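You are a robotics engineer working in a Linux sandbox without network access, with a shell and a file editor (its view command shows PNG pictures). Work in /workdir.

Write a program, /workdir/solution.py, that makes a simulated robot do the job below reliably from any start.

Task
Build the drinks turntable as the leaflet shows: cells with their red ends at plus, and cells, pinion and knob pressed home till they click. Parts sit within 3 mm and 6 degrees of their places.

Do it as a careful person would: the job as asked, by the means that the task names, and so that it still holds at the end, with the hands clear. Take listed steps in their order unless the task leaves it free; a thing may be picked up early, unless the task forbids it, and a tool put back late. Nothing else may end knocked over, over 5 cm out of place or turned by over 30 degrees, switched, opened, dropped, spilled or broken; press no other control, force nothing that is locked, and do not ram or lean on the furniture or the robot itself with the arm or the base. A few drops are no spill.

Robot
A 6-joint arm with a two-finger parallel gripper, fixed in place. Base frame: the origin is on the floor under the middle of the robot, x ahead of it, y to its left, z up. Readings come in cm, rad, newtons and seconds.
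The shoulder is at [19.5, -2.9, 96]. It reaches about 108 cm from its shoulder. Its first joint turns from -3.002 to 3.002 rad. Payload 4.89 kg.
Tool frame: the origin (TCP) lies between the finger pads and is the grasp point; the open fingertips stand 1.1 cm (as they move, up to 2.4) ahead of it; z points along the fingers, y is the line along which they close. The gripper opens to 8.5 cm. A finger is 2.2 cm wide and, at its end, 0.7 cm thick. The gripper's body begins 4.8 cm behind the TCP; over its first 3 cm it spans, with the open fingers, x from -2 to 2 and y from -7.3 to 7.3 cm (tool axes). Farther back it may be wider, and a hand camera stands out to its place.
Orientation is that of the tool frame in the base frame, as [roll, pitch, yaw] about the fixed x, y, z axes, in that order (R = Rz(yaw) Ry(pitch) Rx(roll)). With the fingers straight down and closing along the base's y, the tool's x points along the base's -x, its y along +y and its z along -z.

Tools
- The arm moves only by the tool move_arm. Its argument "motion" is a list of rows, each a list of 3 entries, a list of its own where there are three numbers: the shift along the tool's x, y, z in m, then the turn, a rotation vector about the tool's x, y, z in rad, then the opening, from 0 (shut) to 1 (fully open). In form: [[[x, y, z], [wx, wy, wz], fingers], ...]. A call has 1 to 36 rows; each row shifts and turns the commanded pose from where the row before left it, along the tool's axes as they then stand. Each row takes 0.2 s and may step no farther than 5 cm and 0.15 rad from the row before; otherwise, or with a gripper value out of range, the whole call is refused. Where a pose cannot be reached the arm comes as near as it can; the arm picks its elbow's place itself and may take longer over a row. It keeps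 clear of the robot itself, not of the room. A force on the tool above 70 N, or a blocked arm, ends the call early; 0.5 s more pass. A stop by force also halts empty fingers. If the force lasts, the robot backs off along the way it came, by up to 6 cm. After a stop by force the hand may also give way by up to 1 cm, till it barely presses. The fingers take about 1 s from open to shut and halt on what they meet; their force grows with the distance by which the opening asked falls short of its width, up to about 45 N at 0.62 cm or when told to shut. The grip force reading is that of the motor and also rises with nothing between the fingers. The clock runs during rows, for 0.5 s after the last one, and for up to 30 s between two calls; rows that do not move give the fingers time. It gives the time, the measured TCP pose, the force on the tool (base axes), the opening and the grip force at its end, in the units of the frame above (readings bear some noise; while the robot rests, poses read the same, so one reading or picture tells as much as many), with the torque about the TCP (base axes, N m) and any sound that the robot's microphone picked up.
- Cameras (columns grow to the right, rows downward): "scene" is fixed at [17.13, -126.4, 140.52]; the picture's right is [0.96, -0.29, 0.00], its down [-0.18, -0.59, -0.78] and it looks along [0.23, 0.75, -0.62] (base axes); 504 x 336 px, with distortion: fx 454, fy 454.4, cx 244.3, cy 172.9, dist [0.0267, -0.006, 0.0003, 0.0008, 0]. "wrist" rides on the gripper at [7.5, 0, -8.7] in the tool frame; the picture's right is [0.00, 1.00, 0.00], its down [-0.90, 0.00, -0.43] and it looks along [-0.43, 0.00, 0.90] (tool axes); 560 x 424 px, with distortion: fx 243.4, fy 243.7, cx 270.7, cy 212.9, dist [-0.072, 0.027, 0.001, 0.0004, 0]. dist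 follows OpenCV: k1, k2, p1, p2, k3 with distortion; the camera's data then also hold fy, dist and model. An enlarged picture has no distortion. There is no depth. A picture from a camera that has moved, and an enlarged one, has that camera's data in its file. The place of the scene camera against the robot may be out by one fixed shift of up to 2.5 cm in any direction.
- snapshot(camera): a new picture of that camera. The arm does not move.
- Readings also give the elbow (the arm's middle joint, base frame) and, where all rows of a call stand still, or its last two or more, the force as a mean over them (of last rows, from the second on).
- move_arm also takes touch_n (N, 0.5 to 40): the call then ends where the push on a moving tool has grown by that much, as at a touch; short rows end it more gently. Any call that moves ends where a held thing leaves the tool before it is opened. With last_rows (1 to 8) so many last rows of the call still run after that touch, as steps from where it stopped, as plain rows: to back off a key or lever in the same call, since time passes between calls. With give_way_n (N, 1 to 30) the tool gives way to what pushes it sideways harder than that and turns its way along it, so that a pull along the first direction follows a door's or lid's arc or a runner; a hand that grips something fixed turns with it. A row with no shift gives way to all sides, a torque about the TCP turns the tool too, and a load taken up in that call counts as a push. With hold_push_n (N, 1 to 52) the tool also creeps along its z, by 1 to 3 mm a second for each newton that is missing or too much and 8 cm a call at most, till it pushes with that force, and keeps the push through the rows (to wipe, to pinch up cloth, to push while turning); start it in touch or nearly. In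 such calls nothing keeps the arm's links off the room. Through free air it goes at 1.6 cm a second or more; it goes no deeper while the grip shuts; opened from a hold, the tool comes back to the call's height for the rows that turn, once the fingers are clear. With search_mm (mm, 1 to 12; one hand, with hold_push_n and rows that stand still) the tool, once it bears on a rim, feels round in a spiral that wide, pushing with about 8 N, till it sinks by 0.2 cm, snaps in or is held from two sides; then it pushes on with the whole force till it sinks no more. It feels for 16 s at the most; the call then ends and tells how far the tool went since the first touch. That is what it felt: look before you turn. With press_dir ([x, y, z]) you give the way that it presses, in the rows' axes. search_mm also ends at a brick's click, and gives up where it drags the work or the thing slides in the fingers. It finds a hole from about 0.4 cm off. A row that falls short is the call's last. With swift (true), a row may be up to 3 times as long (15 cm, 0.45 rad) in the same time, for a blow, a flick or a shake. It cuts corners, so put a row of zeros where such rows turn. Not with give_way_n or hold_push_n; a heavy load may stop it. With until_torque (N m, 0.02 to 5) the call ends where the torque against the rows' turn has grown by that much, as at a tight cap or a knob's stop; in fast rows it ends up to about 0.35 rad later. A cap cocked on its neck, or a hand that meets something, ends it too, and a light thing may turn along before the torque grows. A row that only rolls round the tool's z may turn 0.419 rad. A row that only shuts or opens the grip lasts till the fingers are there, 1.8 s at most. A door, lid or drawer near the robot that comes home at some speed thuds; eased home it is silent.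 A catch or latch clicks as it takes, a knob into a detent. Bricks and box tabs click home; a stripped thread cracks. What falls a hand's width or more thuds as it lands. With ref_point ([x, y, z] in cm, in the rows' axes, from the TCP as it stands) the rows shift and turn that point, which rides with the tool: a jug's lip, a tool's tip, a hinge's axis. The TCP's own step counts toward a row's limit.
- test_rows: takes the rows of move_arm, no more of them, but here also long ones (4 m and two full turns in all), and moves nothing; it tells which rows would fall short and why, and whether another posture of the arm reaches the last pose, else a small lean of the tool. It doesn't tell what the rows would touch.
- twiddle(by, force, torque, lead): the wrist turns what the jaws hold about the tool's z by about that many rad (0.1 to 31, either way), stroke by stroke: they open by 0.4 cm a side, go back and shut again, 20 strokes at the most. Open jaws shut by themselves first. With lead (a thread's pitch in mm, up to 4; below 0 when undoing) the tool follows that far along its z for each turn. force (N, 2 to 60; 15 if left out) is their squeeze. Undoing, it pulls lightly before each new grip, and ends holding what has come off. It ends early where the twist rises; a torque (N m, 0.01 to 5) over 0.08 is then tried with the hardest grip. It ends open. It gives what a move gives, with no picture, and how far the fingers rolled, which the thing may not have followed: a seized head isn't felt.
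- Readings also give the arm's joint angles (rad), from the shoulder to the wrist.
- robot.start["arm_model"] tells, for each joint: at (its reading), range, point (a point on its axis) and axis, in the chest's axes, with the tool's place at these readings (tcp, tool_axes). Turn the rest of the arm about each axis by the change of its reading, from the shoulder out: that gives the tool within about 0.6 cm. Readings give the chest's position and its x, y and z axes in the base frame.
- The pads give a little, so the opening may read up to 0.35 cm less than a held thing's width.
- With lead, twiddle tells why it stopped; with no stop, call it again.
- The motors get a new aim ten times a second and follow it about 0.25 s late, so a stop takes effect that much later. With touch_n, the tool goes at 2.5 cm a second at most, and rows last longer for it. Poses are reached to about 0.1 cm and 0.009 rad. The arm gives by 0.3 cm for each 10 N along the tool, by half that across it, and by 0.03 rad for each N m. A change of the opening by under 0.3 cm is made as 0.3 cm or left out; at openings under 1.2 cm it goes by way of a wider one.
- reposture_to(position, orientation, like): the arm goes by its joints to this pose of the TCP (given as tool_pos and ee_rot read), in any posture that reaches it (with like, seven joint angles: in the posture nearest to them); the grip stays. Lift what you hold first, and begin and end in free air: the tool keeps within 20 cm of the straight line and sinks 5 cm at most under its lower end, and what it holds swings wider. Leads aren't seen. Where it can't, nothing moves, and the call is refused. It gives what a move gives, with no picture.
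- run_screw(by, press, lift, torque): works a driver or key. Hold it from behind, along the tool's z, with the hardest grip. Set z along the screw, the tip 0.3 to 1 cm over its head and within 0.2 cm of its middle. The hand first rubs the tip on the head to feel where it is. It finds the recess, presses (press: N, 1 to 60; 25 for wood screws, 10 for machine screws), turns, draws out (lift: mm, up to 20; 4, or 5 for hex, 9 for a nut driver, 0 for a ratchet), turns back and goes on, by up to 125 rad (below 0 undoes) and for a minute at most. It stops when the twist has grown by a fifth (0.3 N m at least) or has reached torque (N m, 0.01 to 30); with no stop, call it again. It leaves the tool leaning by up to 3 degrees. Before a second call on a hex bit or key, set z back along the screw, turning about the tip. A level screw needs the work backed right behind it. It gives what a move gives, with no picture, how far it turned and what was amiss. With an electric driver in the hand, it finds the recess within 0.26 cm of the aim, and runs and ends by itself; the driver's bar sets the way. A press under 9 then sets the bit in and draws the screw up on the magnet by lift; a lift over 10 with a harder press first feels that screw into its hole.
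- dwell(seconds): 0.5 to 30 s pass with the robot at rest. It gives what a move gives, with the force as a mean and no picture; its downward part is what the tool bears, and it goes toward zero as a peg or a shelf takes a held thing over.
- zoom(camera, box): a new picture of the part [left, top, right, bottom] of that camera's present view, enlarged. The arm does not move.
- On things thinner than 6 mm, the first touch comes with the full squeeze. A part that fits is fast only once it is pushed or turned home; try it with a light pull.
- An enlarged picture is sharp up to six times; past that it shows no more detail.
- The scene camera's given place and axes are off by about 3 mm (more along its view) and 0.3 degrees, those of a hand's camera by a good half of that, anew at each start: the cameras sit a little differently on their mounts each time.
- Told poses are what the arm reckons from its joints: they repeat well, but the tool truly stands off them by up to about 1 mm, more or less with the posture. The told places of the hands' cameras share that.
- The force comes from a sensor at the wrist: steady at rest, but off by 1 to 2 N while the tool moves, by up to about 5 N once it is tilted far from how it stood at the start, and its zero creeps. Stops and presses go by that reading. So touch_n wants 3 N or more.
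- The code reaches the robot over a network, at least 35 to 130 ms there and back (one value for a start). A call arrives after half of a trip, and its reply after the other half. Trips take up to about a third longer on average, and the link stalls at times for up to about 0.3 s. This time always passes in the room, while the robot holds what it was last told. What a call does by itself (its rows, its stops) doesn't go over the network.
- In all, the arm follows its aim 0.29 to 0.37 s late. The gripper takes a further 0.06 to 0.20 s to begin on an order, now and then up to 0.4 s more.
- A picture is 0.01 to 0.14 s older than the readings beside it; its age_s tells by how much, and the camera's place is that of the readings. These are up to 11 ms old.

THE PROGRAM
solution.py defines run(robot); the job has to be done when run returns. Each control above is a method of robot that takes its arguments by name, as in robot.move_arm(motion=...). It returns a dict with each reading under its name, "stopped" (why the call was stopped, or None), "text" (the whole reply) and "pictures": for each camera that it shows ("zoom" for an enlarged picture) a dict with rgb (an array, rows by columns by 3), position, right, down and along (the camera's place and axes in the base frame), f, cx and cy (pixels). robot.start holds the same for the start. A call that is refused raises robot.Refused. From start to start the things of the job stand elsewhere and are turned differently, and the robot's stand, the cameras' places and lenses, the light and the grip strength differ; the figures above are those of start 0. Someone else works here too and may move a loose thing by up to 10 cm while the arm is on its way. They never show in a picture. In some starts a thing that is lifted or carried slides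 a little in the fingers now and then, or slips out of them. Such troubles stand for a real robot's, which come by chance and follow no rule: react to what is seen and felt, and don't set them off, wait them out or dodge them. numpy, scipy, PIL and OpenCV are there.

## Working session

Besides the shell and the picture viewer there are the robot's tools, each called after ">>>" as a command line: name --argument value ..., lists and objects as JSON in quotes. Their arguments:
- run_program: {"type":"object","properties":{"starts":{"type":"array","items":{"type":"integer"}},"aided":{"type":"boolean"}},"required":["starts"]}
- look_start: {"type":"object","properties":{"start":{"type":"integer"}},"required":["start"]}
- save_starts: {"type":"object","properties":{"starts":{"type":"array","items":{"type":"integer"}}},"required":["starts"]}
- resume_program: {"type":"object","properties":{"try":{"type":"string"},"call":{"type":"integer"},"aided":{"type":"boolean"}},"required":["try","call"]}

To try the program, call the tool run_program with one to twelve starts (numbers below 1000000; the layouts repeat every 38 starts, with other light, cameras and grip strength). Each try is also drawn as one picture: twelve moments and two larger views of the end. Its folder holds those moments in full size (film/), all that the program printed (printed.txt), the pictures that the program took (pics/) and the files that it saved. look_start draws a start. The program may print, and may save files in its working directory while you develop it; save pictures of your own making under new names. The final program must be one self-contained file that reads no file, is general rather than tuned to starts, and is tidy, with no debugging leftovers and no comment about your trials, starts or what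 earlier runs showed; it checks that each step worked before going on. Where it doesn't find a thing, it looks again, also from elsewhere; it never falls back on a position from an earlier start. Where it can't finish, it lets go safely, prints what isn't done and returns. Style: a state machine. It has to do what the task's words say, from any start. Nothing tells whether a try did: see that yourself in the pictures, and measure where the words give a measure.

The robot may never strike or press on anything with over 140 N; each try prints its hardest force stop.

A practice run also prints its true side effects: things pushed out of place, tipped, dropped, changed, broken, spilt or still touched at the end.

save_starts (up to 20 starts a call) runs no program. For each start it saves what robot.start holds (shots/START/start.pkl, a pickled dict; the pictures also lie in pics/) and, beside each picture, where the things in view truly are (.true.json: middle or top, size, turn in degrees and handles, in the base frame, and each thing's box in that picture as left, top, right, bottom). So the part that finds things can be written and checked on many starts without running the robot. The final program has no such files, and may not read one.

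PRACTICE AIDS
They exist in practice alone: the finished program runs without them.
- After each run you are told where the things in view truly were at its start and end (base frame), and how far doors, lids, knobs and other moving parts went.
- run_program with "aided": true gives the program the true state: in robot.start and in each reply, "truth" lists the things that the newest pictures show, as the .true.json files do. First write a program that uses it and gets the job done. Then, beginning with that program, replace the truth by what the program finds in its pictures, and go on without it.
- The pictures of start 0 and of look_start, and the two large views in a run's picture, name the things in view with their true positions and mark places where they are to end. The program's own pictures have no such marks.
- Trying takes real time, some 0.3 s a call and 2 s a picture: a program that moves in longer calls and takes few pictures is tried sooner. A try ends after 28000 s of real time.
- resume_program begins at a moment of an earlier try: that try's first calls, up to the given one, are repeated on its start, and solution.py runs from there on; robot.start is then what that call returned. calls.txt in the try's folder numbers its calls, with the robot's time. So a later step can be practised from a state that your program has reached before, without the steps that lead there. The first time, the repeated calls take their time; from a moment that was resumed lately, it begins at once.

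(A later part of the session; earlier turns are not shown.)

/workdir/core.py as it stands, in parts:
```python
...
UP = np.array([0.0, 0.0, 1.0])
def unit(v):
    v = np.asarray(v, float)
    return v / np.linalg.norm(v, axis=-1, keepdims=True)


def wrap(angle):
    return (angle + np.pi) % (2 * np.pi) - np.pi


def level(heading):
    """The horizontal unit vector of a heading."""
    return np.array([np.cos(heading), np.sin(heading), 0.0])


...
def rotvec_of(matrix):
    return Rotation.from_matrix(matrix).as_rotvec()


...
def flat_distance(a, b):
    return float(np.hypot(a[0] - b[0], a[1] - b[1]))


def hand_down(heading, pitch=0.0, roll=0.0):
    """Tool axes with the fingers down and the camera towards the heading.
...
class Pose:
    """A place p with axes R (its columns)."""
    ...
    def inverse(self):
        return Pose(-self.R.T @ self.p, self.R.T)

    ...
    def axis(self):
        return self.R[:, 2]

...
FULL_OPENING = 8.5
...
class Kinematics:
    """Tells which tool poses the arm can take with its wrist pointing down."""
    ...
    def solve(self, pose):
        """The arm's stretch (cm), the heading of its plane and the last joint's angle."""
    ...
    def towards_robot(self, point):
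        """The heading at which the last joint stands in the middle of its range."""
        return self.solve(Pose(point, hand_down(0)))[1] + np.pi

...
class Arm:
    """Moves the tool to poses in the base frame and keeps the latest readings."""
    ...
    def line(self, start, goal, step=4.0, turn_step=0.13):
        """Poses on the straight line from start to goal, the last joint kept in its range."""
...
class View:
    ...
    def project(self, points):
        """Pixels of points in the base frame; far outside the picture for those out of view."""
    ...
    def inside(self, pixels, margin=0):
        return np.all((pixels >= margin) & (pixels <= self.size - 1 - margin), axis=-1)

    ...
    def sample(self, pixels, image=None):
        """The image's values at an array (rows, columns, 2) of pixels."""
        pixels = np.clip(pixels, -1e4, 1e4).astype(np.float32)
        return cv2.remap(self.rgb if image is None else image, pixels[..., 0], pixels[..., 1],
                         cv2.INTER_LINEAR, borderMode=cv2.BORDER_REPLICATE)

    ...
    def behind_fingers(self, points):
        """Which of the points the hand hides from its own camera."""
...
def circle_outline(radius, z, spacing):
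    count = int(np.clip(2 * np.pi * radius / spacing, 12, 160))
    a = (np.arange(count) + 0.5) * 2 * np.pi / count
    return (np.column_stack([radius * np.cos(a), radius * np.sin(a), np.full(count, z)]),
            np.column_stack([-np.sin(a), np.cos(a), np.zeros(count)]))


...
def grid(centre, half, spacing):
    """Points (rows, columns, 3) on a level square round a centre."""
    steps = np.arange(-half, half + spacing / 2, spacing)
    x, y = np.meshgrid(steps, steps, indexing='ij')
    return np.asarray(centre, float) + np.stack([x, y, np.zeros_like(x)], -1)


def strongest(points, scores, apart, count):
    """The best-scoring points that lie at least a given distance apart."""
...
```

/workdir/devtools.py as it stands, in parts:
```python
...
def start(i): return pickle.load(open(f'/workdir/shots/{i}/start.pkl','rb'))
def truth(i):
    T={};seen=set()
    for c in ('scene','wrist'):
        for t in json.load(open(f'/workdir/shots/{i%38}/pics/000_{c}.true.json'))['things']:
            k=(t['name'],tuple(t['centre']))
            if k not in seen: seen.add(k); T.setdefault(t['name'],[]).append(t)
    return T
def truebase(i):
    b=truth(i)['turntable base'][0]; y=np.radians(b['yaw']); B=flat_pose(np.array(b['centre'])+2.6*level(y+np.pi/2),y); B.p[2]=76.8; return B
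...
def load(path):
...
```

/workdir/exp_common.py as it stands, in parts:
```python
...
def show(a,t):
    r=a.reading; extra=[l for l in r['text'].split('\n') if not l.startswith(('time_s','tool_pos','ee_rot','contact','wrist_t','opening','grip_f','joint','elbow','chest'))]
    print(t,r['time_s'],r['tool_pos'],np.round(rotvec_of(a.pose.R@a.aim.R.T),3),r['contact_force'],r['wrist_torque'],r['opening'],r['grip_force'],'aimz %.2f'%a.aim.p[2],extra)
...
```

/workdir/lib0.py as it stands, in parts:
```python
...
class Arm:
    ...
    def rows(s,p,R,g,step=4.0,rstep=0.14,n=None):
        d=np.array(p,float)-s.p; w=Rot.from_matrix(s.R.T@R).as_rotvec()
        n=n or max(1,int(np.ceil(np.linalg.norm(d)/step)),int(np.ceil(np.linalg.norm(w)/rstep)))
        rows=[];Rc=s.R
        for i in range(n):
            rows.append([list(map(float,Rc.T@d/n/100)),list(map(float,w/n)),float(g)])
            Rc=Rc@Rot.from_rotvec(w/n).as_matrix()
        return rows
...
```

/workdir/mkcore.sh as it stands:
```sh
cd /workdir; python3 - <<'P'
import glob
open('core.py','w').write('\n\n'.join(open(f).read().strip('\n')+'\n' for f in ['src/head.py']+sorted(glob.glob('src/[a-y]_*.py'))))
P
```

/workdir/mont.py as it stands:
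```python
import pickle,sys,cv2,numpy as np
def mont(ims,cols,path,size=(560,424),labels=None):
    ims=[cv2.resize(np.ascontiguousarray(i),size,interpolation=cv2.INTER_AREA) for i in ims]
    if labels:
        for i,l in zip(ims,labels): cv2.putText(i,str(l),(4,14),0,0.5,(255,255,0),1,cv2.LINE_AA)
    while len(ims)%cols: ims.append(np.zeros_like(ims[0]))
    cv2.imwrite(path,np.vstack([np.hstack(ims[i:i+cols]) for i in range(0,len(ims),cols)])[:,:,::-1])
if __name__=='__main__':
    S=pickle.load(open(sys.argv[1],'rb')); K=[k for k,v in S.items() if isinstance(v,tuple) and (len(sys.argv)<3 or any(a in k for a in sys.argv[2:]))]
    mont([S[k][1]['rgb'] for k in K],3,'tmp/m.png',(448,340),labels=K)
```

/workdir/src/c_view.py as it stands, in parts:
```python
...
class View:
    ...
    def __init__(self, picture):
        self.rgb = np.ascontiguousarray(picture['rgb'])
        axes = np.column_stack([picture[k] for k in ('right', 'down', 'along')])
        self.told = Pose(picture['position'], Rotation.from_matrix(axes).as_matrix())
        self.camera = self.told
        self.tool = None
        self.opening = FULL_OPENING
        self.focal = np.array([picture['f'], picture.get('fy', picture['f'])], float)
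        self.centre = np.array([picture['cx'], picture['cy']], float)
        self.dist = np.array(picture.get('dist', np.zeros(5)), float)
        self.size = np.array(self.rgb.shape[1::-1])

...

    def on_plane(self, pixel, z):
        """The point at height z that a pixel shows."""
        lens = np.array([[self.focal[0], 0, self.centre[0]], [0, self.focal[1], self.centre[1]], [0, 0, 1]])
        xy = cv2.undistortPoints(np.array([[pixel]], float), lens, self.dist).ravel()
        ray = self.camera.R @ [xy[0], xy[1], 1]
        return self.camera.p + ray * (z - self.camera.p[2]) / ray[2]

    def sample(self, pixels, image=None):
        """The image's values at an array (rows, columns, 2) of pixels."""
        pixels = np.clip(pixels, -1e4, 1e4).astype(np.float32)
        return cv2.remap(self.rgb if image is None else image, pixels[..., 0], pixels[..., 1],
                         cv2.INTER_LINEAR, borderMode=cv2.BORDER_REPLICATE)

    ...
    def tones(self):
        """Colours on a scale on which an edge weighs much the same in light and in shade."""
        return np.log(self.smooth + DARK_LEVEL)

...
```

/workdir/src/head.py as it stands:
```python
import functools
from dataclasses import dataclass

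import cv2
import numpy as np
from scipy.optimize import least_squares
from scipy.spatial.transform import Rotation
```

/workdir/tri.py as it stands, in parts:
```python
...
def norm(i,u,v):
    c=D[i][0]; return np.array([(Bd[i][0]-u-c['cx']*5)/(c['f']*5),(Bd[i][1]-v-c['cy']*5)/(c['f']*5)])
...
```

View /workdir/tmp/m.png

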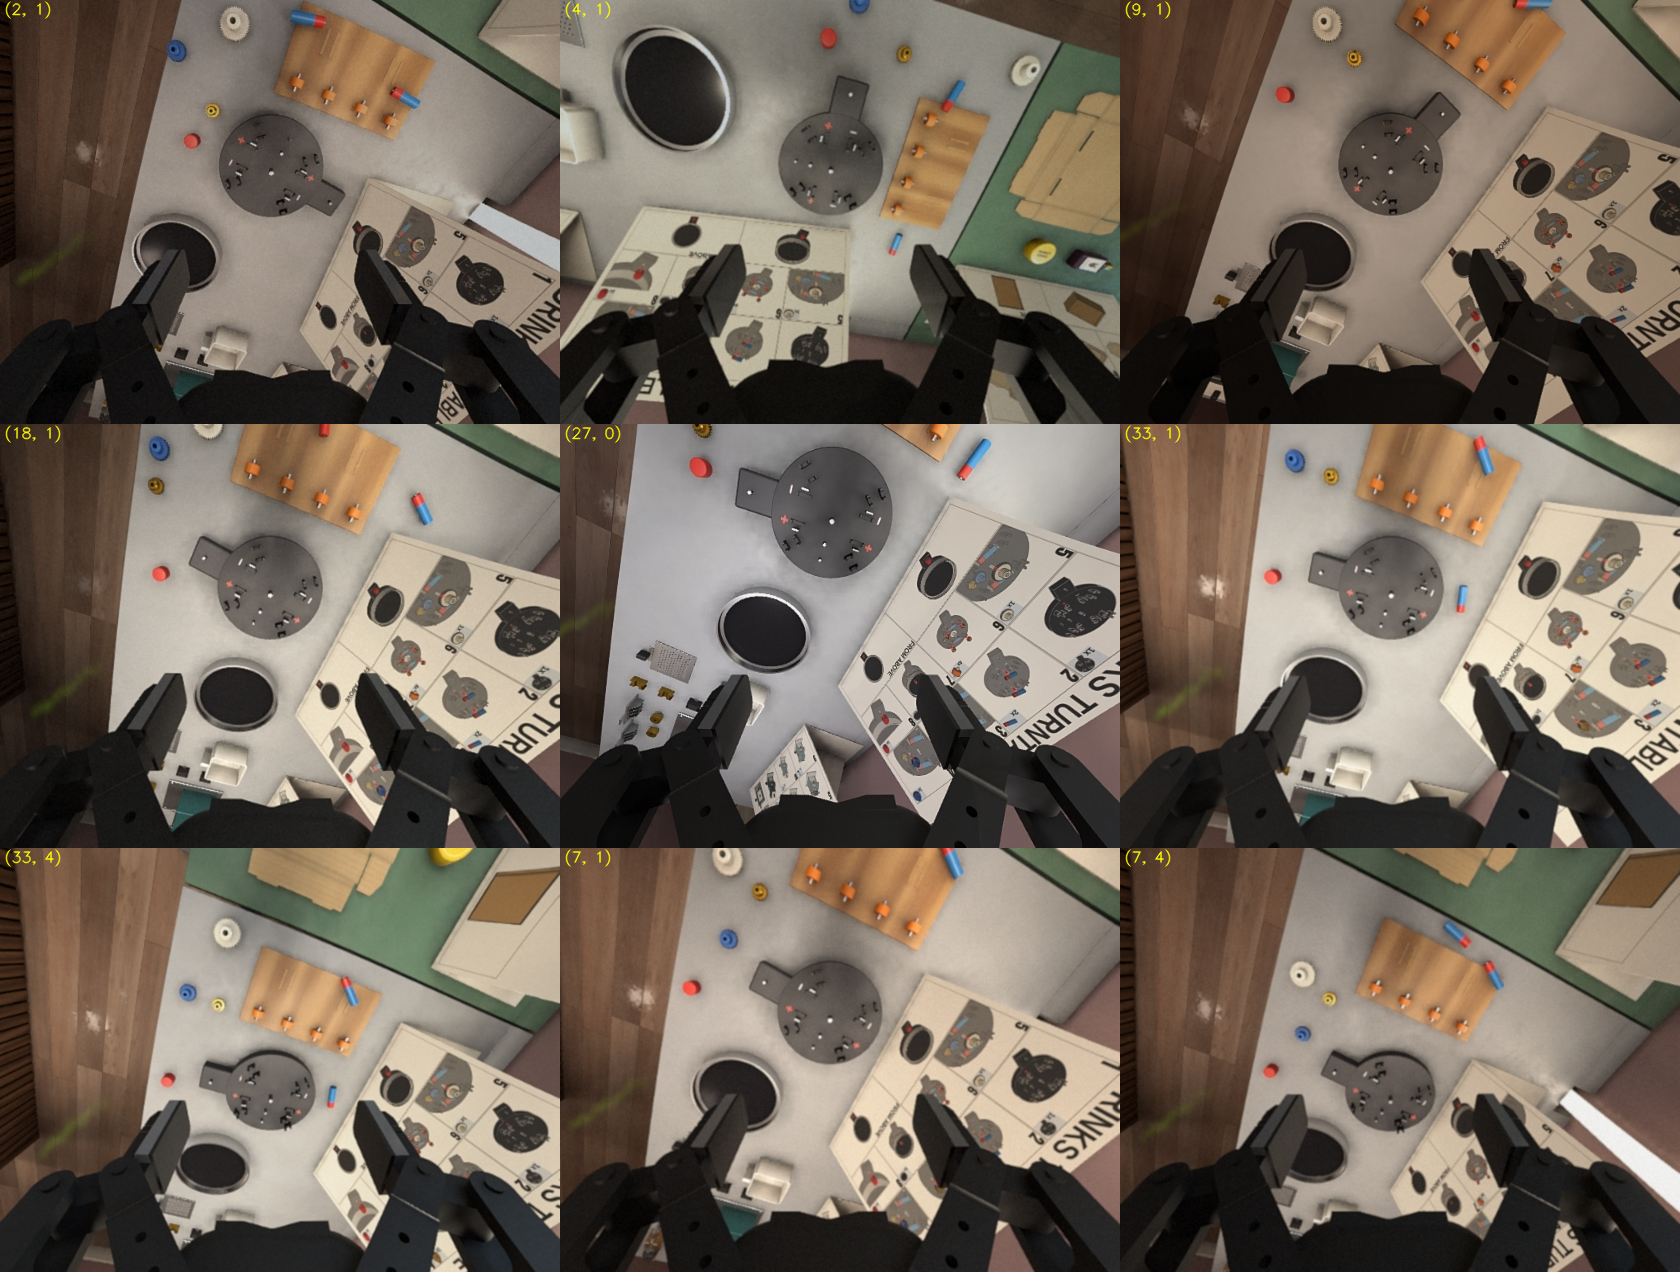

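View /workdir/tmp/n.png

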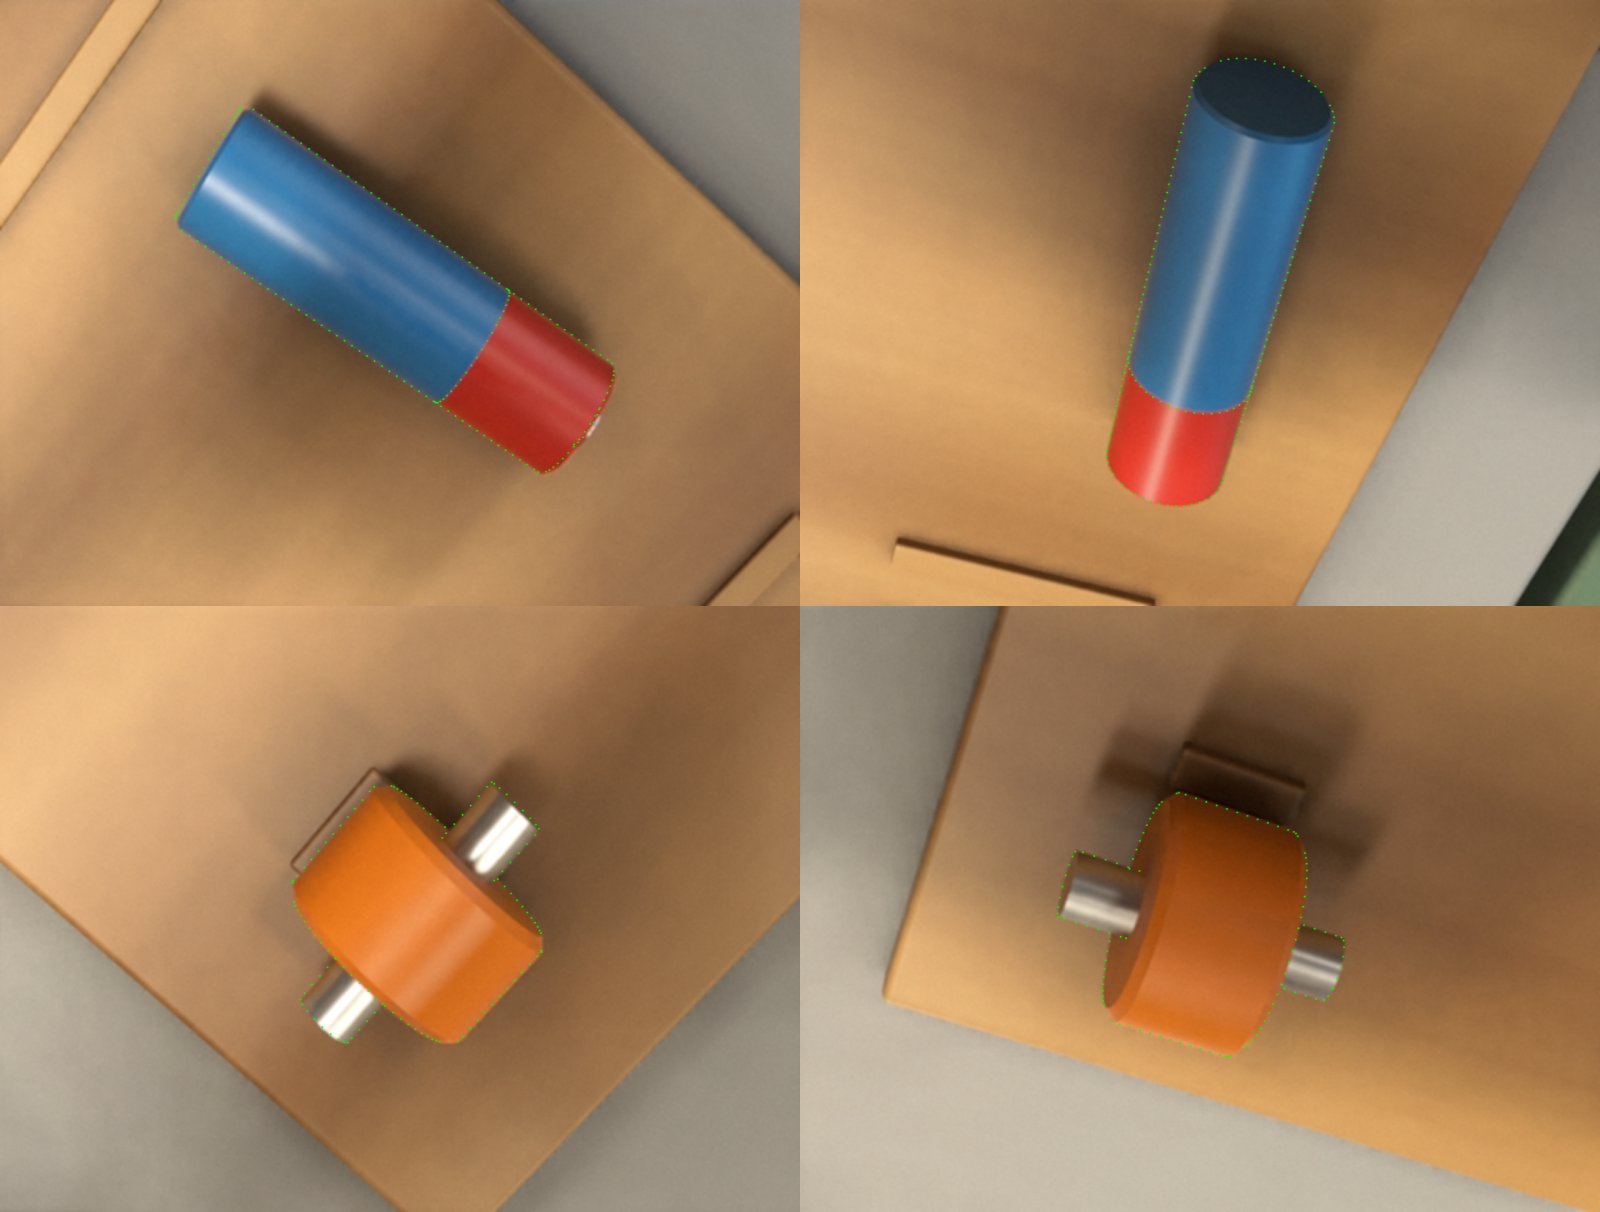

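```bash
cd /workdir && python3 - <<'P'
from devtools import *
import collections
R=collections.defaultdict(list)
def ab(c): c=np.log(c+10.); return np.array([c[0]-c[1],c[1]-c[2],c.mean()])
for i in (2,4,9,18,27,33,7):
    S=load(f'runs/017_start{i}/save.pkl'); T=truth(i); B=S['B']
    for v in S['over']:
        ring=B(circle_outline(10.5,-2.8,0.5)[0]); u=v.project(ring); ok=v.inside(u)&~v.behind_fingers(ring)
        g=np.median(v.sample(u[ok][None])[0],0); R['grey'].append(ab(g))
        for n in ('battery cell','orange roller','large gear','blue gear','brass pinion','speed knob'):
            for t in T[n]:
                c=np.array(t['centre']); 
                if not v.inside(v.project(c),8) or v.behind_fingers(c[None])[0]: continue
                def col(c,r): 
                    G=grid(c,r,r/3).reshape(-1,3); G=G[np.linalg.norm(G-c,axis=1)<=r]; return ab(np.median(v.sample(v.project(G)[None])[0],0))-ab(g)
                if n=='battery cell':
                    d=level(np.radians(t['yaw'])); p,q=col(c+1.7*d,0.4),col(c-1.7*d,0.4)
                    if p[0]<q[0]: p,q=q,p
                    R['cellred'].append(p); R['cellblue'].append(q)
                else: R[n].append(col(c,{'large gear':1.7,'orange roller':0.5}.get(n,0.9)))
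                if n=='orange roller': R['board'].append(col(c+2.8*level(np.radians(t['yaw']))-UP,0.4))
for n,L in R.items():
    L=np.array(L); print('%14s'%n,len(L),'a',np.percentile(L[:,0],[0,10,50,90,100]).round(2),'b',np.percentile(L[:,1],[0,10,50,90,100]).round(2),'l',np.percentile(L[:,2],[0,50,100]).round(2))
d=[min(np.hypot(t['centre'][0]-6,t['centre'][1]) for n,L in truth(i).items() if n in('battery cell','orange roller','large gear','blue gear','brass pinion','speed knob') for t in L) for i in range(38)]
print(np.sort(d).round()[:8])
P
```

```text
          grey 35 a [0.01 0.01 0.04 0.1  0.11] b [-0.01  0.01  0.06  0.1   0.11] l [4.7  5.03 5.24]
 orange roller 119 a [0.24 0.31 0.4  0.5  0.53] b [0.37 0.4  0.5  0.64 0.78] l [-0.57 -0.1   0.16]
         board 119 a [0.12 0.18 0.21 0.23 0.26] b [0.15 0.23 0.28 0.33 0.39] l [-0.81 -0.1   0.11]
  brass pinion 29 a [0.02 0.07 0.22 0.26 0.28] b [0.11 0.54 0.78 0.88 0.93] l [-0.95 -0.39  0.26]
    speed knob 33 a [0.51 0.71 0.81 0.94 0.99] b [0.04 0.05 0.07 0.08 0.11] l [-0.51 -0.23 -0.04]
       cellred 48 a [0.04 0.6  0.81 0.94 1.04] b [-0.05  0.01  0.07  0.11  0.15] l [-0.84 -0.23  0.03]
      cellblue 48 a [-0.69 -0.62 -0.5  -0.4  -0.33] b [-0.37 -0.35 -0.31 -0.27 -0.22] l [-0.31 -0.07  0.11]
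    large gear 20 a [-0.04  0.    0.02  0.03  0.03] b [0.04 0.05 0.06 0.07 0.07] l [0.03 0.2  0.37]
     blue gear 23 a [-0.46 -0.46 -0.41 -0.35 -0.31] b [-0.49 -0.48 -0.45 -0.42 -0.39] l [-0.7  -0.44 -0.31]
[38. 38. 40. 41. 42. 43. 43. 43.]
```

```bash
cd /workdir && cat > src/g_finder.py <<'P'
# ---------------------------------------------------------------- finding parts by colour

MAP_STEP = 0.2
RED = (5, 16, 0.35)
ORANGE = (52, 11, 0.42)
BRASS = (75, 13, 0.25)
GEAR_BLUE = (228, 16, 0.25)
CELL_BLUE = (212, 16, 0.25)


def tints(tones):
    """Red over green and green over blue."""
    return tones[..., :2] - tones[..., 1:]


def colour_share(tint, colour):
    """How well tints match a colour, given as its hue, the hue's spread and its least strength."""
    hue, spread, least = colour
    off = np.degrees(wrap(np.arctan2(tint[..., 1], tint[..., 0]) - np.radians(hue)))
    return np.clip((np.linalg.norm(tint, axis=-1) - least) / 0.2, 0, 1) * np.exp(-0.5 * (off / spread) ** 4)


def ring_mean(image, inner, outer):
    steps = MAP_STEP * np.arange(-int(outer / MAP_STEP), int(outer / MAP_STEP) + 1)
    radius = np.hypot(*np.meshgrid(steps, steps))
    kernel = ((radius >= inner) & (radius <= outer)).astype(np.float32)
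    return cv2.filter2D(image.astype(np.float32), -1, kernel / kernel.sum())


class TableMap:
    """A picture laid out flat on a square of the table, with a score for each kind of part."""

    def __init__(self, view, centre, half):
        self.view = view
        self.points = grid(centre, half, MAP_STEP)
        coarse = self.points[::4, ::4] + UP
        clear = view.inside(view.project(coarse), 4) & ~view.behind_fingers(coarse)
        clear &= unit(view.camera.p - coarse)[..., 2] > 0.55
        clear = cv2.erode(clear.astype(np.uint8), np.ones((3, 3), np.uint8))
        self.seen = np.kron(clear, np.ones((4, 4)))[:len(self.points), :len(self.points)] > 0
        self.tint = tints(self.tones_at(1.1))

    def tones_at(self, height):
        pixels = self.view.project(self.points + height * UP)
        return np.log(self.view.sample(pixels).astype(np.float32) + 10) - self.view.cast

    def spot(self, colour, inner, outer):
        share = colour_share(self.tint, colour)
        return ring_mean(share, 0, inner) - ring_mean(share, outer, outer + 0.8)

    def knob(self):
        return self.spot(RED, 1.15, 1.7) - 4 * ring_mean(colour_share(self.tint, CELL_BLUE), 0, 1.8)

    def blue_gear(self):
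        return self.spot(GEAR_BLUE, 1.3, 1.9) - 2 * ring_mean(colour_share(self.tint, RED), 0, 2.2)

    def pinion(self):
        return self.spot(BRASS, 1.05, 1.6)

    def roller(self):
        return self.spot(ORANGE, 0.7, 1.6)

    def cell(self):
        """Red beside blue; the score peaks at the cell's middle."""
        red, blue = (ring_mean(colour_share(self.tint, c), 0, 0.5) for c in (RED, CELL_BLUE))
        best = np.zeros_like(red)
        for heading in np.arange(36) * np.pi / 18:
            def at(image, along):
                return np.roll(image, np.round(-along * level(heading)[:2] / MAP_STEP).astype(int), (0, 1))

            parts = [at(red, 1.7), at(blue, 0.2), at(blue, -1.8)]
            best = np.maximum(best, 0.5 * (np.min(parts, axis=0) + np.mean(parts, axis=0)))
        return best

    def large_gear(self):
        """A dark bore in a cream disc that is lighter and warmer than its ground."""
        top, disc = self.tones_at(2.5).mean(axis=2), self.tones_at(0.8)
        bore = ring_mean(top, 0.55, 0.9) - ring_mean(top, 0, 0.3)
        cream = disc.mean(axis=2) + 2 * np.minimum(tints(disc)[..., 1], 0.1)
        step = ring_mean(cream, 1.3, 1.9) - ring_mean(cream, 2.3, 2.9)
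        plain = np.linalg.norm(ring_mean(tints(disc), 0, 1.9), axis=2) < 0.2
        return plain * np.sqrt(np.clip(bore / 0.6, 0, 1) * np.clip(step / 0.3, 0, 1))

    def platter(self):
        """A dark mat inside a lighter ring."""
        light = self.tones_at(2.0).mean(axis=2)
        dark = np.clip((np.median(light[self.seen]) - light) / 0.9, 0, 1) if self.seen.any() else 0 * light
        return ring_mean(dark, 6.8, 7.6) - ring_mean(dark, 8.1, 8.6) / 2 - ring_mean(dark, 9.5, 10.5) / 2


def spots(maps, scorer, apart, least):
    """The places (point, score) where the maps agree on a part, the likeliest first."""
    views = sum(m.seen.astype(float) for m in maps)
    scores = sum(scorer(m) * m.seen for m in maps) / np.maximum(views, 1)
    scores = cv2.GaussianBlur(scores, (0, 0), 1.0).ravel()
    keep = scores > least
    return strongest(maps[0].points.reshape(-1, 3)[keep], scores[keep], apart, 10)
P
python3 - <<'P'
s=open('/workdir/src/c_view.py').read()
s=s.replace("        self.opening = FULL_OPENING\n","        self.opening = FULL_OPENING\n        self.cast = np.zeros(3, np.float32)\n",1)
open('/workdir/src/c_view.py','w').write(s)
P
sh mkcore.sh; cat > t_find.py <<'P'
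from devtools import *
import time
K={'battery cell':TableMap.cell,'orange roller':TableMap.roller,'large gear':TableMap.large_gear,'blue gear':TableMap.blue_gear,'brass pinion':TableMap.pinion,'speed knob':TableMap.knob,'turntable platter':TableMap.platter}
for i in (2,4,9,18,27,33,7):
    S=load(f'runs/017_start{i}/save.pkl'); T=truth(i); B=S['B']; t0=time.time()
    V=[S['over'][k] for k in (0,1,4)]
    v=V[1]; deck=B(grid([0,0,0],6,0.5)); g=np.median(np.log(v.sample(v.project(deck)).reshape(-1,3)+10.),0); cast=(g-g.mean()).astype(np.float32)
    for v in V: v.cast=cast
    M=[TableMap(v,B.p-2.8*UP,46) for v in V]
    print(i,cast.round(2))
    for n,f in K.items():
        out=[]
        for p,s in spots(M,f,3 if 'plat' not in n else 8,0.12)[:len(T[n])+3]:
            d=min(flat_distance(p,t['centre']) for t in T[n])
            out.append('%.2f(%.1f)'%(s,d) if d<1.5 else '%.2f[X %.0f]'%(s,flat_distance(p,B.p)))
        print('   %-18s'%n,*out)
    print('   t',time.time()-t0)
P
python3 t_find.py
```

```text
2 [ 0.08 -0.   -0.08]
   battery cell       0.89(0.2) 0.84(0.4) 0.17[X 22] 0.17[X 13] 0.17[X 16]
   orange roller      0.80(0.4) 0.79(0.4) 0.78(0.5) 0.78(0.5) 0.37[X 48]
   large gear         0.87(0.1) 0.63[X 23] 0.56[X 46] 0.56[X 54]
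   blue gear          0.88(0.3) 0.42[X 23] 0.30[X 26]
   brass pinion       0.73(0.1) 0.50[X 47] 0.48[X 47] 0.43[X 48]
   speed knob         0.94(0.1) 0.66[X 56] 0.40[X 24] 0.33[X 23]
   turntable platter  0.61(0.1) 0.29[X 2] 0.24[X 54] 0.19[X 30]
   t 1.9710021018981934
4 [ 0.05  0.01 -0.06]
   battery cell       0.88(0.3) 0.66(0.2) 0.19[X 19] 0.17[X 25] 0.16[X 20]
   orange roller      0.84(0.5) 0.82(0.6) 0.82(0.5) 0.72(0.6) 0.65[X 39] 0.16[X 23] 0.15[X 18]
   large gear         0.76(0.1) 0.46[X 16] 0.41[X 28] 0.35[X 43]
   blue gear          0.78(0.2) 0.27[X 24] 0.27[X 21]
   brass pinion       0.86(0.3) 0.64[X 47] 0.33[X 23] 0.30[X 49]
   speed knob         0.78(0.1) 0.33[X 21] 0.31[X 49] 0.21[X 16]
   turntable platter  0.83(0.1) 0.27[X 53] 0.27[X 2] 0.22[X 44]
   t 2.0398995876312256
9 [ 0.12 -0.   -0.11]
   battery cell       0.93(0.2) 0.84(0.3) 0.17[X 38] 0.17[X 22] 0.17[X 19]
   orange roller      0.89(0.1) 0.83(0.4) 0.83(0.5) 0.80(0.4) 0.40[X 44] 0.39[X 41] 0.22[X 54]
   large gear         0.90[X 47] 0.86(0.1) 0.64[X 42] 0.59[X 34]
   blue gear          0.84(0.0) 0.31[X 32] 0.17[X 36]
   brass pinion       0.79[X 51] 0.66[X 55] 0.46(0.1) 0.45[X 48]
   speed knob         0.94(0.1) 0.74[X 43] 0.36[X 33] 0.36[X 30]
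   turntable platter  0.67(0.1) 0.36[X 46] 0.29[X 2] 0.20[X 56]
   t 1.892662763595581
18 [ 0.05  0.   -0.05]
   battery cell       0.88(0.1) 0.83(0.2) 0.17[X 29] 0.17[X 29] 0.17[X 18]
   orange roller      0.84(0.3) 0.82(0.3) 0.80(0.3) 0.79(0.3) 0.39[X 39]
   large gear         0.88(0.0) 0.56[X 18] 0.53[X 53] 0.46[X 49]
   blue gear          0.90(0.2) 0.36[X 27] 0.30[X 28]
   brass pinion       0.87(0.1) 0.25[X 44] 0.22[X 42] 0.20[X 48]
   speed knob         0.93(0.0) 0.64[X 55] 0.42[X 45] 0.40[X 27]
   turntable platter  0.77(0.2) 0.26[X 2] 0.22[X 55] 0.18[X 46]
   t 1.8930587768554688
27 [ 0.01 -0.02  0.  ]
   battery cell       0.87(0.1) 0.79(0.3) 0.22[X 26] 0.17[X 21] 0.17[X 19]
   orange roller      0.83(0.3) 0.81(0.3) 0.81(0.3) 0.80(0.4) 0.75[X 42]
   large gear         0.88(0.1) 0.65[X 18] 0.54[X 38] 0.44[X 48]
   blue gear          0.89(0.3) 0.17[X 23]
   brass pinion       0.89(0.3) 0.37[X 55] 0.36[X 50] 0.32[X 57]
   speed knob         0.94(0.1) 0.46[X 49] 0.27[X 24] 0.24[X 19]
   turntable platter  0.69(0.1) 0.29[X 2] 0.23[X 49] 0.21[X 24]
   t 1.7945876121520996
33 [ 0.05  0.01 -0.06]
   battery cell       0.82(0.3) 0.79(0.1) 0.17[X 13] 0.17[X 24] 0.17[X 42]
   orange roller      0.79(0.5) 0.78(0.3) 0.77(0.5) 0.77(0.5) 0.38[X 42] 0.35[X 43] 0.27[X 58]
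   large gear         0.83(0.1) 0.59[X 42] 0.51[X 22] 0.44[X 48]
   blue gear          0.86(0.1) 0.39[X 24] 0.37[X 13]
   brass pinion       0.60(0.2) 0.36[X 58] 0.31[X 46] 0.31[X 51]
   speed knob         0.93(0.2) 0.75[X 41] 0.33[X 25] 0.24[X 13]
   turntable platter  0.75(0.2) 0.31[X 54] 0.26[X 1] 0.19[X 30]
   t 1.8590693473815918
7 [ 0.08 -0.01 -0.07]
   battery cell       0.86(0.2) 0.82(0.1) 0.17[X 32] 0.17[X 24] 0.17[X 25]
   orange roller      0.84(0.3) 0.83(0.5) 0.82(0.5) 0.81(0.3) 0.72[X 38]
   large gear         0.79(0.1) 0.60[X 14] 0.41[X 44] 0.39[X 51]
   blue gear          0.84(0.3) 0.39[X 31] 0.30[X 29]
   brass pinion       0.75(0.1) 0.39[X 56] 0.29[X 49] 0.22[X 43]
   speed knob         0.93(0.2) 0.63[X 45] 0.36[X 30] 0.29[X 30]
   turntable platter  0.58(0.3) 0.28[X 2] 0.25[X 46] 0.22[X 52]
   t 1.843174934387207
```

```bash
cd /workdir && python3 - <<'P'
s=open('src/c_view.py').read()
a=s.index("    def on_plane"); b=s.index("    def sample")
s=s[:a]+'''    def rays(self, pixels):
        """The directions in which pixels look, in base axes."""
        pixels = np.asarray(pixels, float)
        lens = np.array([[self.focal[0], 0, self.centre[0]], [0, self.focal[1], self.centre[1]], [0, 0, 1]])
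        xy = cv2.undistortPoints(pixels.reshape(-1, 1, 2), lens, self.dist).reshape(pixels.shape)
        return np.concatenate([xy, np.ones_like(xy[..., :1])], axis=-1) @ self.camera.R.T

    def on_plane(self, pixels, z):
        """The points at height z that pixels show."""
        rays = self.rays(pixels)
        return self.camera.p + rays * (z - self.camera.p[2]) / np.minimum(rays[..., 2:], -1e-3)

'''+s[b:]
open('src/c_view.py','w').write(s)
P
cat > src/h_room.py <<'P'
# ---------------------------------------------------------------- what stands in the hand's way


def raised_points(view, others, table):
    """Points above the table, from the corners of one picture matched in pictures beside it."""
    corners = cv2.goodFeaturesToTrack(view.brightness, 900, 0.02, 4)
    if corners is None:
        return np.zeros((0, 3))
    steps = np.arange(-4, 5)
    patches = corners + np.stack(np.meshgrid(steps, steps), -1).reshape(-1, 2)

    def pattern(picture, pixels):
        values = picture.sample(pixels, picture.brightness)
        values -= values.mean(axis=1, keepdims=True)
        return values / (np.linalg.norm(values, axis=1, keepdims=True) + 0.01)

    own = pattern(view, patches)
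    ground = view.on_plane(patches, table) - view.camera.p
    depth = view.camera.p[2] - table
    shares = 1 / np.linspace(0.92, depth / max(depth - 27, 10), 70)
    match = np.array([np.min([np.sum(own * pattern(other, other.project(view.camera.p + share * ground)), axis=1)
                              for other in others], axis=0) for share in shares])
    best = match.argmax(axis=0)
    rival = np.where(np.abs(np.arange(len(shares))[:, None] - best) > 4, match, 0).max(axis=0)
    points = view.camera.p + shares[best, None] * ground.mean(axis=1)
    sure = (match.max(axis=0) > 0.85) & (match.max(axis=0) > rival + 0.15) & ~view.behind_fingers(points)
    return points[sure & (points[:, 2] > table + 1.5)]


class Slope:
    """A leaning sheet, such as a leaflet, that stands on the table."""

    def __init__(self, points, table):
        middle = points.mean(axis=0)
        normal = np.linalg.svd(points - middle, full_matrices=False)[2][2]
        normal *= np.sign(normal[2])
        along = unit(np.cross(UP, normal))
        upward = np.cross(normal, along)
        self.frame = Pose(middle - upward * (middle[2] - table) / upward[2],
                          np.column_stack([along, upward, normal]))
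        local = self.frame.inverse()(points)
        self.low = np.array([local[:, 0].min() - 2.5, 0])
        self.high = np.array([local[:, 0].max() + 2.5, max(local[:, 1].max() + 3, 33)])

    def points(self):
        x, y = np.meshgrid(*(np.linspace(a, b, int(b - a) + 1) for a, b in zip(self.low, self.high)))
        return self.frame(np.column_stack([x.ravel(), y.ravel(), np.zeros(x.size)]))

    def hides(self, points, eye):
        points, eye = self.frame.inverse()(points), self.frame.inverse()(eye)
        behind = points[..., 2] * eye[2] < 0
        met = eye + (points - eye) * eye[2] / np.where(behind, eye[2] - points[..., 2], 1)[..., None]
        return behind & np.all((met[..., :2] > self.low + [2, 0]) & (met[..., :2] < self.high - [2, 0]), axis=-1)


def find_slopes(points, table):
    """The leaning sheets among raised points."""
    chance = np.random.default_rng(0)
    slopes = []
    while len(points) >= 40:
        a, b, c = points[chance.integers(len(points), size=(3, 400))]
        normals = np.cross(b - a, c - a)
        normals /= np.linalg.norm(normals, axis=1, keepdims=True) + 1e-9
        on = np.abs(normals @ points.T - np.sum(normals * a, axis=1, keepdims=True)) < 0.6
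        on = max(on * ((np.abs(normals[:, 2:]) > 0.2) & (np.abs(normals[:, 2:]) < 0.85)), key=np.sum)
        if on.sum() < 40:
            break
        near = np.linalg.norm(points[on, None] - points[on], axis=2) < 7
        groups = connected_components(near, directed=False)[1]
        sheet = points[on][groups == np.bincount(groups).argmax()]
        if len(sheet) >= 40:
            slopes.append(Slope(sheet, table))
        points = points[~on]
    return slopes
P
sed -i 's/^from scipy.spatial.transform import Rotation/from scipy.sparse.csgraph import connected_components\nfrom scipy.spatial.transform import Rotation/' src/head.py
sh mkcore.sh; cat > t_room.py <<'P'
from devtools import *
import time
ims=[]
for i in (2,4,9,18,27,33):
    S=load(f'runs/017_start{i}/save.pkl'); B=S['B']; t0=time.time(); O=S['over']
    P=raised_points(O[1],O[2:4],74.0); SL=find_slopes(P,74.0)
    print(i,len(P),time.time()-t0)
    v=O[1]; im=v.rgb.copy()
    for s in SL:
        print('   ',s.frame.p.round(1),np.degrees(s.frame.heading).round(1),s.frame.axis[2].round(2),s.low.round(1),s.high.round(1))
        for u in v.project(s.points()[::3]):
            if v.inside(u): im[int(u[1]),int(u[0])]=(0,0,255)
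    for p in P:
        z=p[2]-74; cv2.circle(im,tuple(int(x) for x in v.project(p)),2,(int(min(255,z*12)),int(max(0,255-z*12)),0),-1)
    ims.append(im)
mont(ims,3,'tmp/m.png',(620,470))
P
python3 t_room.py
```

```text
2 105 0.5234072208404541
4 121 0.3676950931549072
9 148 0.30401086807250977
    [85.6 16.5 74. ] -40.8 0.5 [-13.1   0. ] [12.2 33. ]
18 143 0.3480088710784912
    [ 60.9 -63.3  74. ] -90.5 0.5 [-10.9   0. ] [ 9.2 33. ]
27 148 0.335341215133667
    [ 73.2 -56.1  74. ] -81.3 0.5 [-7.4  0. ] [ 9.7 33. ]
33 151 0.4443237781524658
    [ 62.9 -60.1  74. ] -89.0 0.49 [-14.9   0. ] [13. 33.]
```

View /workdir/tmp/m.png

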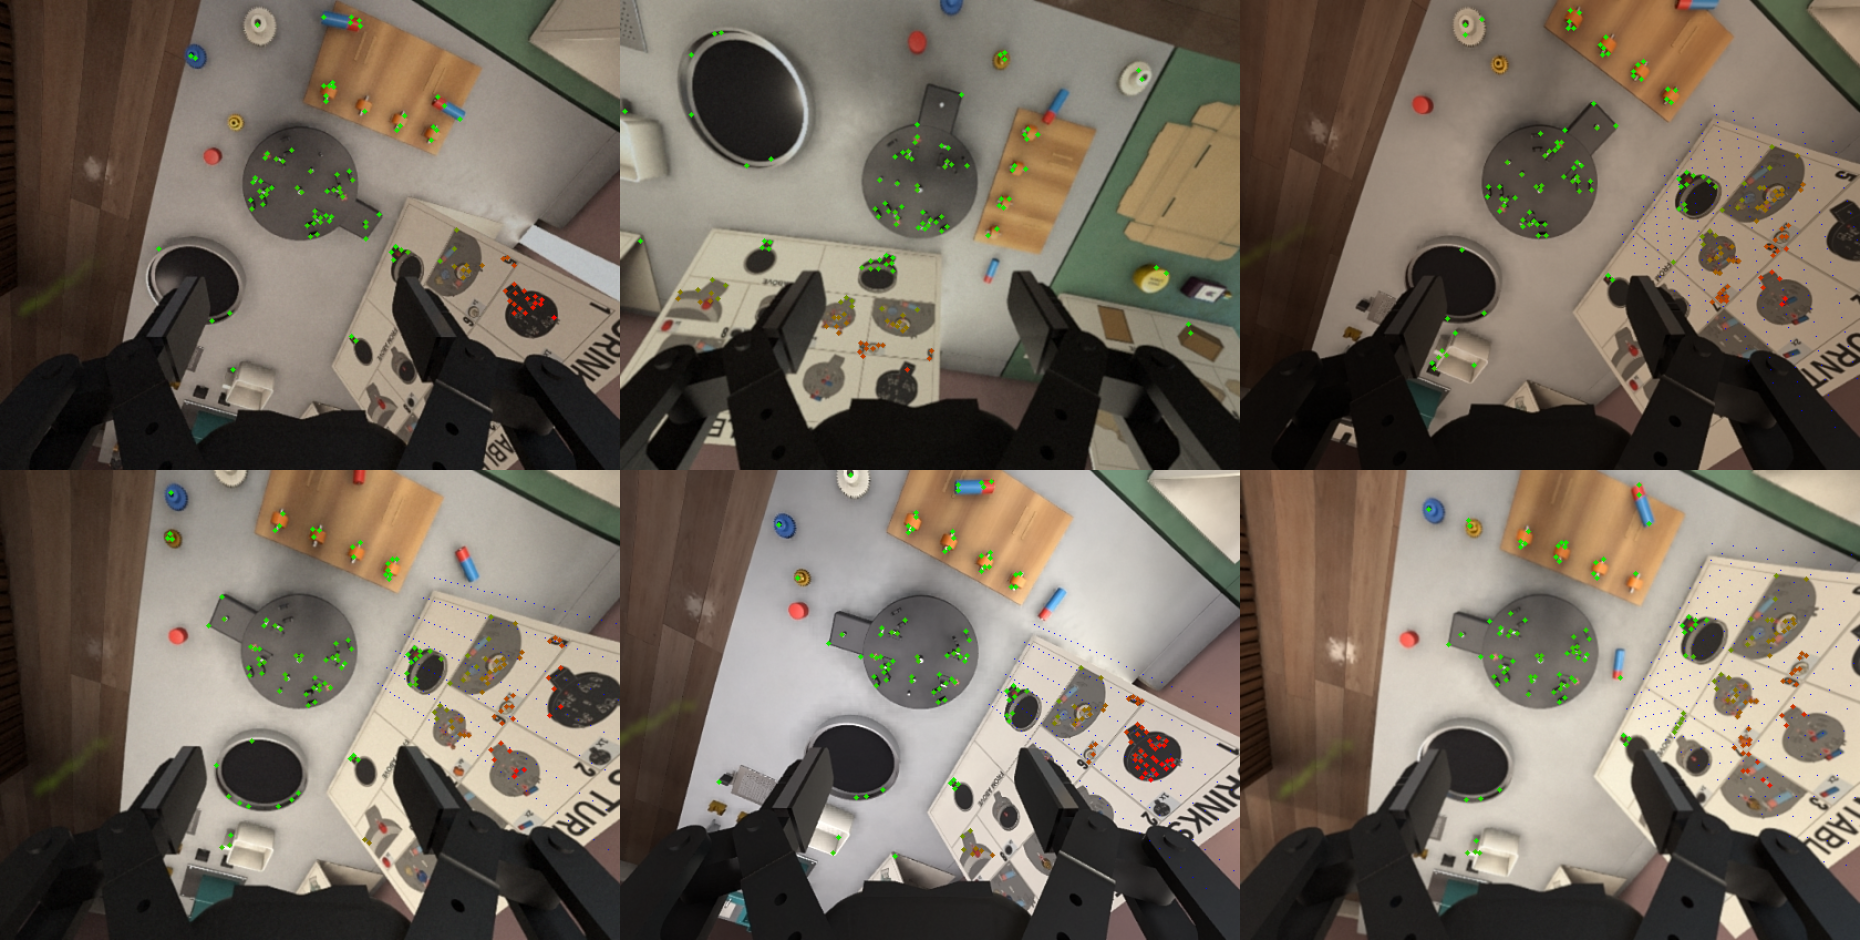

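```bash
cd /workdir && python3 - <<'P'
from devtools import *
for i in range(38):
    s=start(i); B=truebase(i); K=Kinematics(s); T=truth(i)
    P=Pose(s['tool_pos'],Rotation.from_euler('xyz',s['ee_rot']).as_matrix())
    pl=np.array(T['turntable platter'][0]['centre'])
    print(i,np.round(s['tool_pos']).astype(int),round(K.solve(P)[2],1),B.p[:2].round().astype(int),'rb %.0f rp %.0f'%(flat_distance(B.p,K.origin),flat_distance(pl,K.origin)),end=' | ' if i%2==0 else '\n')
P
cat core.py > solution.py; cat >> solution.py <<'P'
def run(robot):
    a=Arm(robot); K=a.kinematics
    def test(P):
        cur=a.aim; rows=[]
        for q in a.line(a.aim,P,step=12,turn_step=0.4):
            s=cur.inverse()@q; rows.append([(s.p/100).tolist(),rotvec_of(s.R).tolist(),1.0]); cur=q
        return robot.test_rows(motion=rows)
    r=test(Pose([20,-50,100],hand_down(2))); print({k:v for k,v in r.items()})
    for z,pitch in ((86,0),(108,0),(86,-0.4)):
        for d in (44,40,36,32,28,24):
            p=np.array([6,0,z])+d*level(-1.2); P=Pose(p,hand_down(K.towards_robot(p),pitch))
            print(z,pitch,d,round(K.solve(P)[0],1),test(P)['text'][:110].replace('\n',' '))
    for d in (90,92,93,94):
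        p=np.array([6,0,78])+d*level(-1.5); P=Pose(p,hand_down(K.towards_robot(p)))
        print(d,round(K.solve(P)[0],1),test(P)['text'][:110].replace('\n',' '))
P
```

```text
0 [  7 -61 108] -1.8 [ 53 -59] rb 75 rp 93 | 1 [  5 -56  99] -1.8 [ 47 -69] rb 80 rp 101
2 [ 41 -24 108] -0.9 [ 47 -58] rb 71 rp 89 | 3 [  2 -51 107] -1.9 [ 45 -58] rb 70 rp 95
4 [  6 -46 100] -1.9 [ 35 -67] rb 73 rp 61 | 5 [ 37 -28 104] -1.1 [ 65 -41] rb 72 rp 84
6 [ 56 -22 109] -0.7 [ 54 -73] rb 88 rp 101 | 7 [ 60 -12 105] -0.5 [ 53 -72] rb 86 rp 101
8 [  5 -63 104] -1.8 [ 59 -61] rb 81 rp 94 | 9 [ 56  -7 106] -0.4 [81 -3] rb 75 rp 93
10 [ 49 -36 101] -0.9 [ 55 -58] rb 76 rp 92 | 11 [57 -7 99] -0.4 [ 52 -60] rb 75 rp 100
12 [ 55  13 103] -0.0 [69 13] rb 64 rp 84 | 13 [ 47 -39 109] -1.0 [ 52 -54] rb 71 rp 94
14 [ 53 -31 107] -0.8 [ 53 -62] rb 78 rp 93 | 15 [ 54 -20 104] -0.7 [ 49 -53] rb 69 rp 91
16 [ 16 -58  99] -1.6 [ 46 -63] rb 75 rp 95 | 17 [ 18  47 108] 1.0 [66 57] rb 83 rp 100
18 [  0 -53 104] -1.9 [ 46 -70] rb 81 rp 103 | 19 [ 38 -29 101] -1.0 [ 48 -63] rb 76 rp 100
20 [ 24 -36 107] -1.4 [ 60 -59] rb 80 rp 97 | 21 [ 41  33 105] 0.5 [45 68] rb 78 rp 89
22 [ -5 -56 104] -2.0 [ 46 -64] rb 76 rp 98 | 23 [ 52  20 108] 0.1 [60 58] rb 79 rp 92
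24 [ 15 -53 106] -1.7 [ 49 -60] rb 74 rp 93 | 25 [ 42  18 102] 0.1 [65 60] rb 84 rp 99
26 [ 36 -27 102] -1.1 [ 50 -66] rb 79 rp 99 | 27 [ 58 -19 105] -0.6 [ 59 -62] rb 82 rp 101
28 [ 60  -3 106] -0.3 [ 57 -58] rb 78 rp 92 | 29 [ 31 -48 101] -1.3 [ 58 -54] rb 75 rp 91
30 [ 46 -36 101] -1.0 [ 52 -59] rb 75 rp 92 | 31 [ 48 -30 100] -0.9 [ 60 -59] rb 80 rp 101
32 [ 47 -17 105] -0.7 [ 44 -54] rb 67 rp 87 | 33 [ 51 -40 108] -0.9 [ 45 -69] rb 79 rp 99
34 [ 14 -47 102] -1.7 [ 61 -60] rb 82 rp 93 | 35 [  0  48 105] 1.4 [52 59] rb 75 rp 94
36 [ 47 -29 105] -0.9 [ 48 -70] rb 81 rp 98 | 37 [ 39 -32 104] -1.1 [ 46 -70] rb 80 rp 101
```

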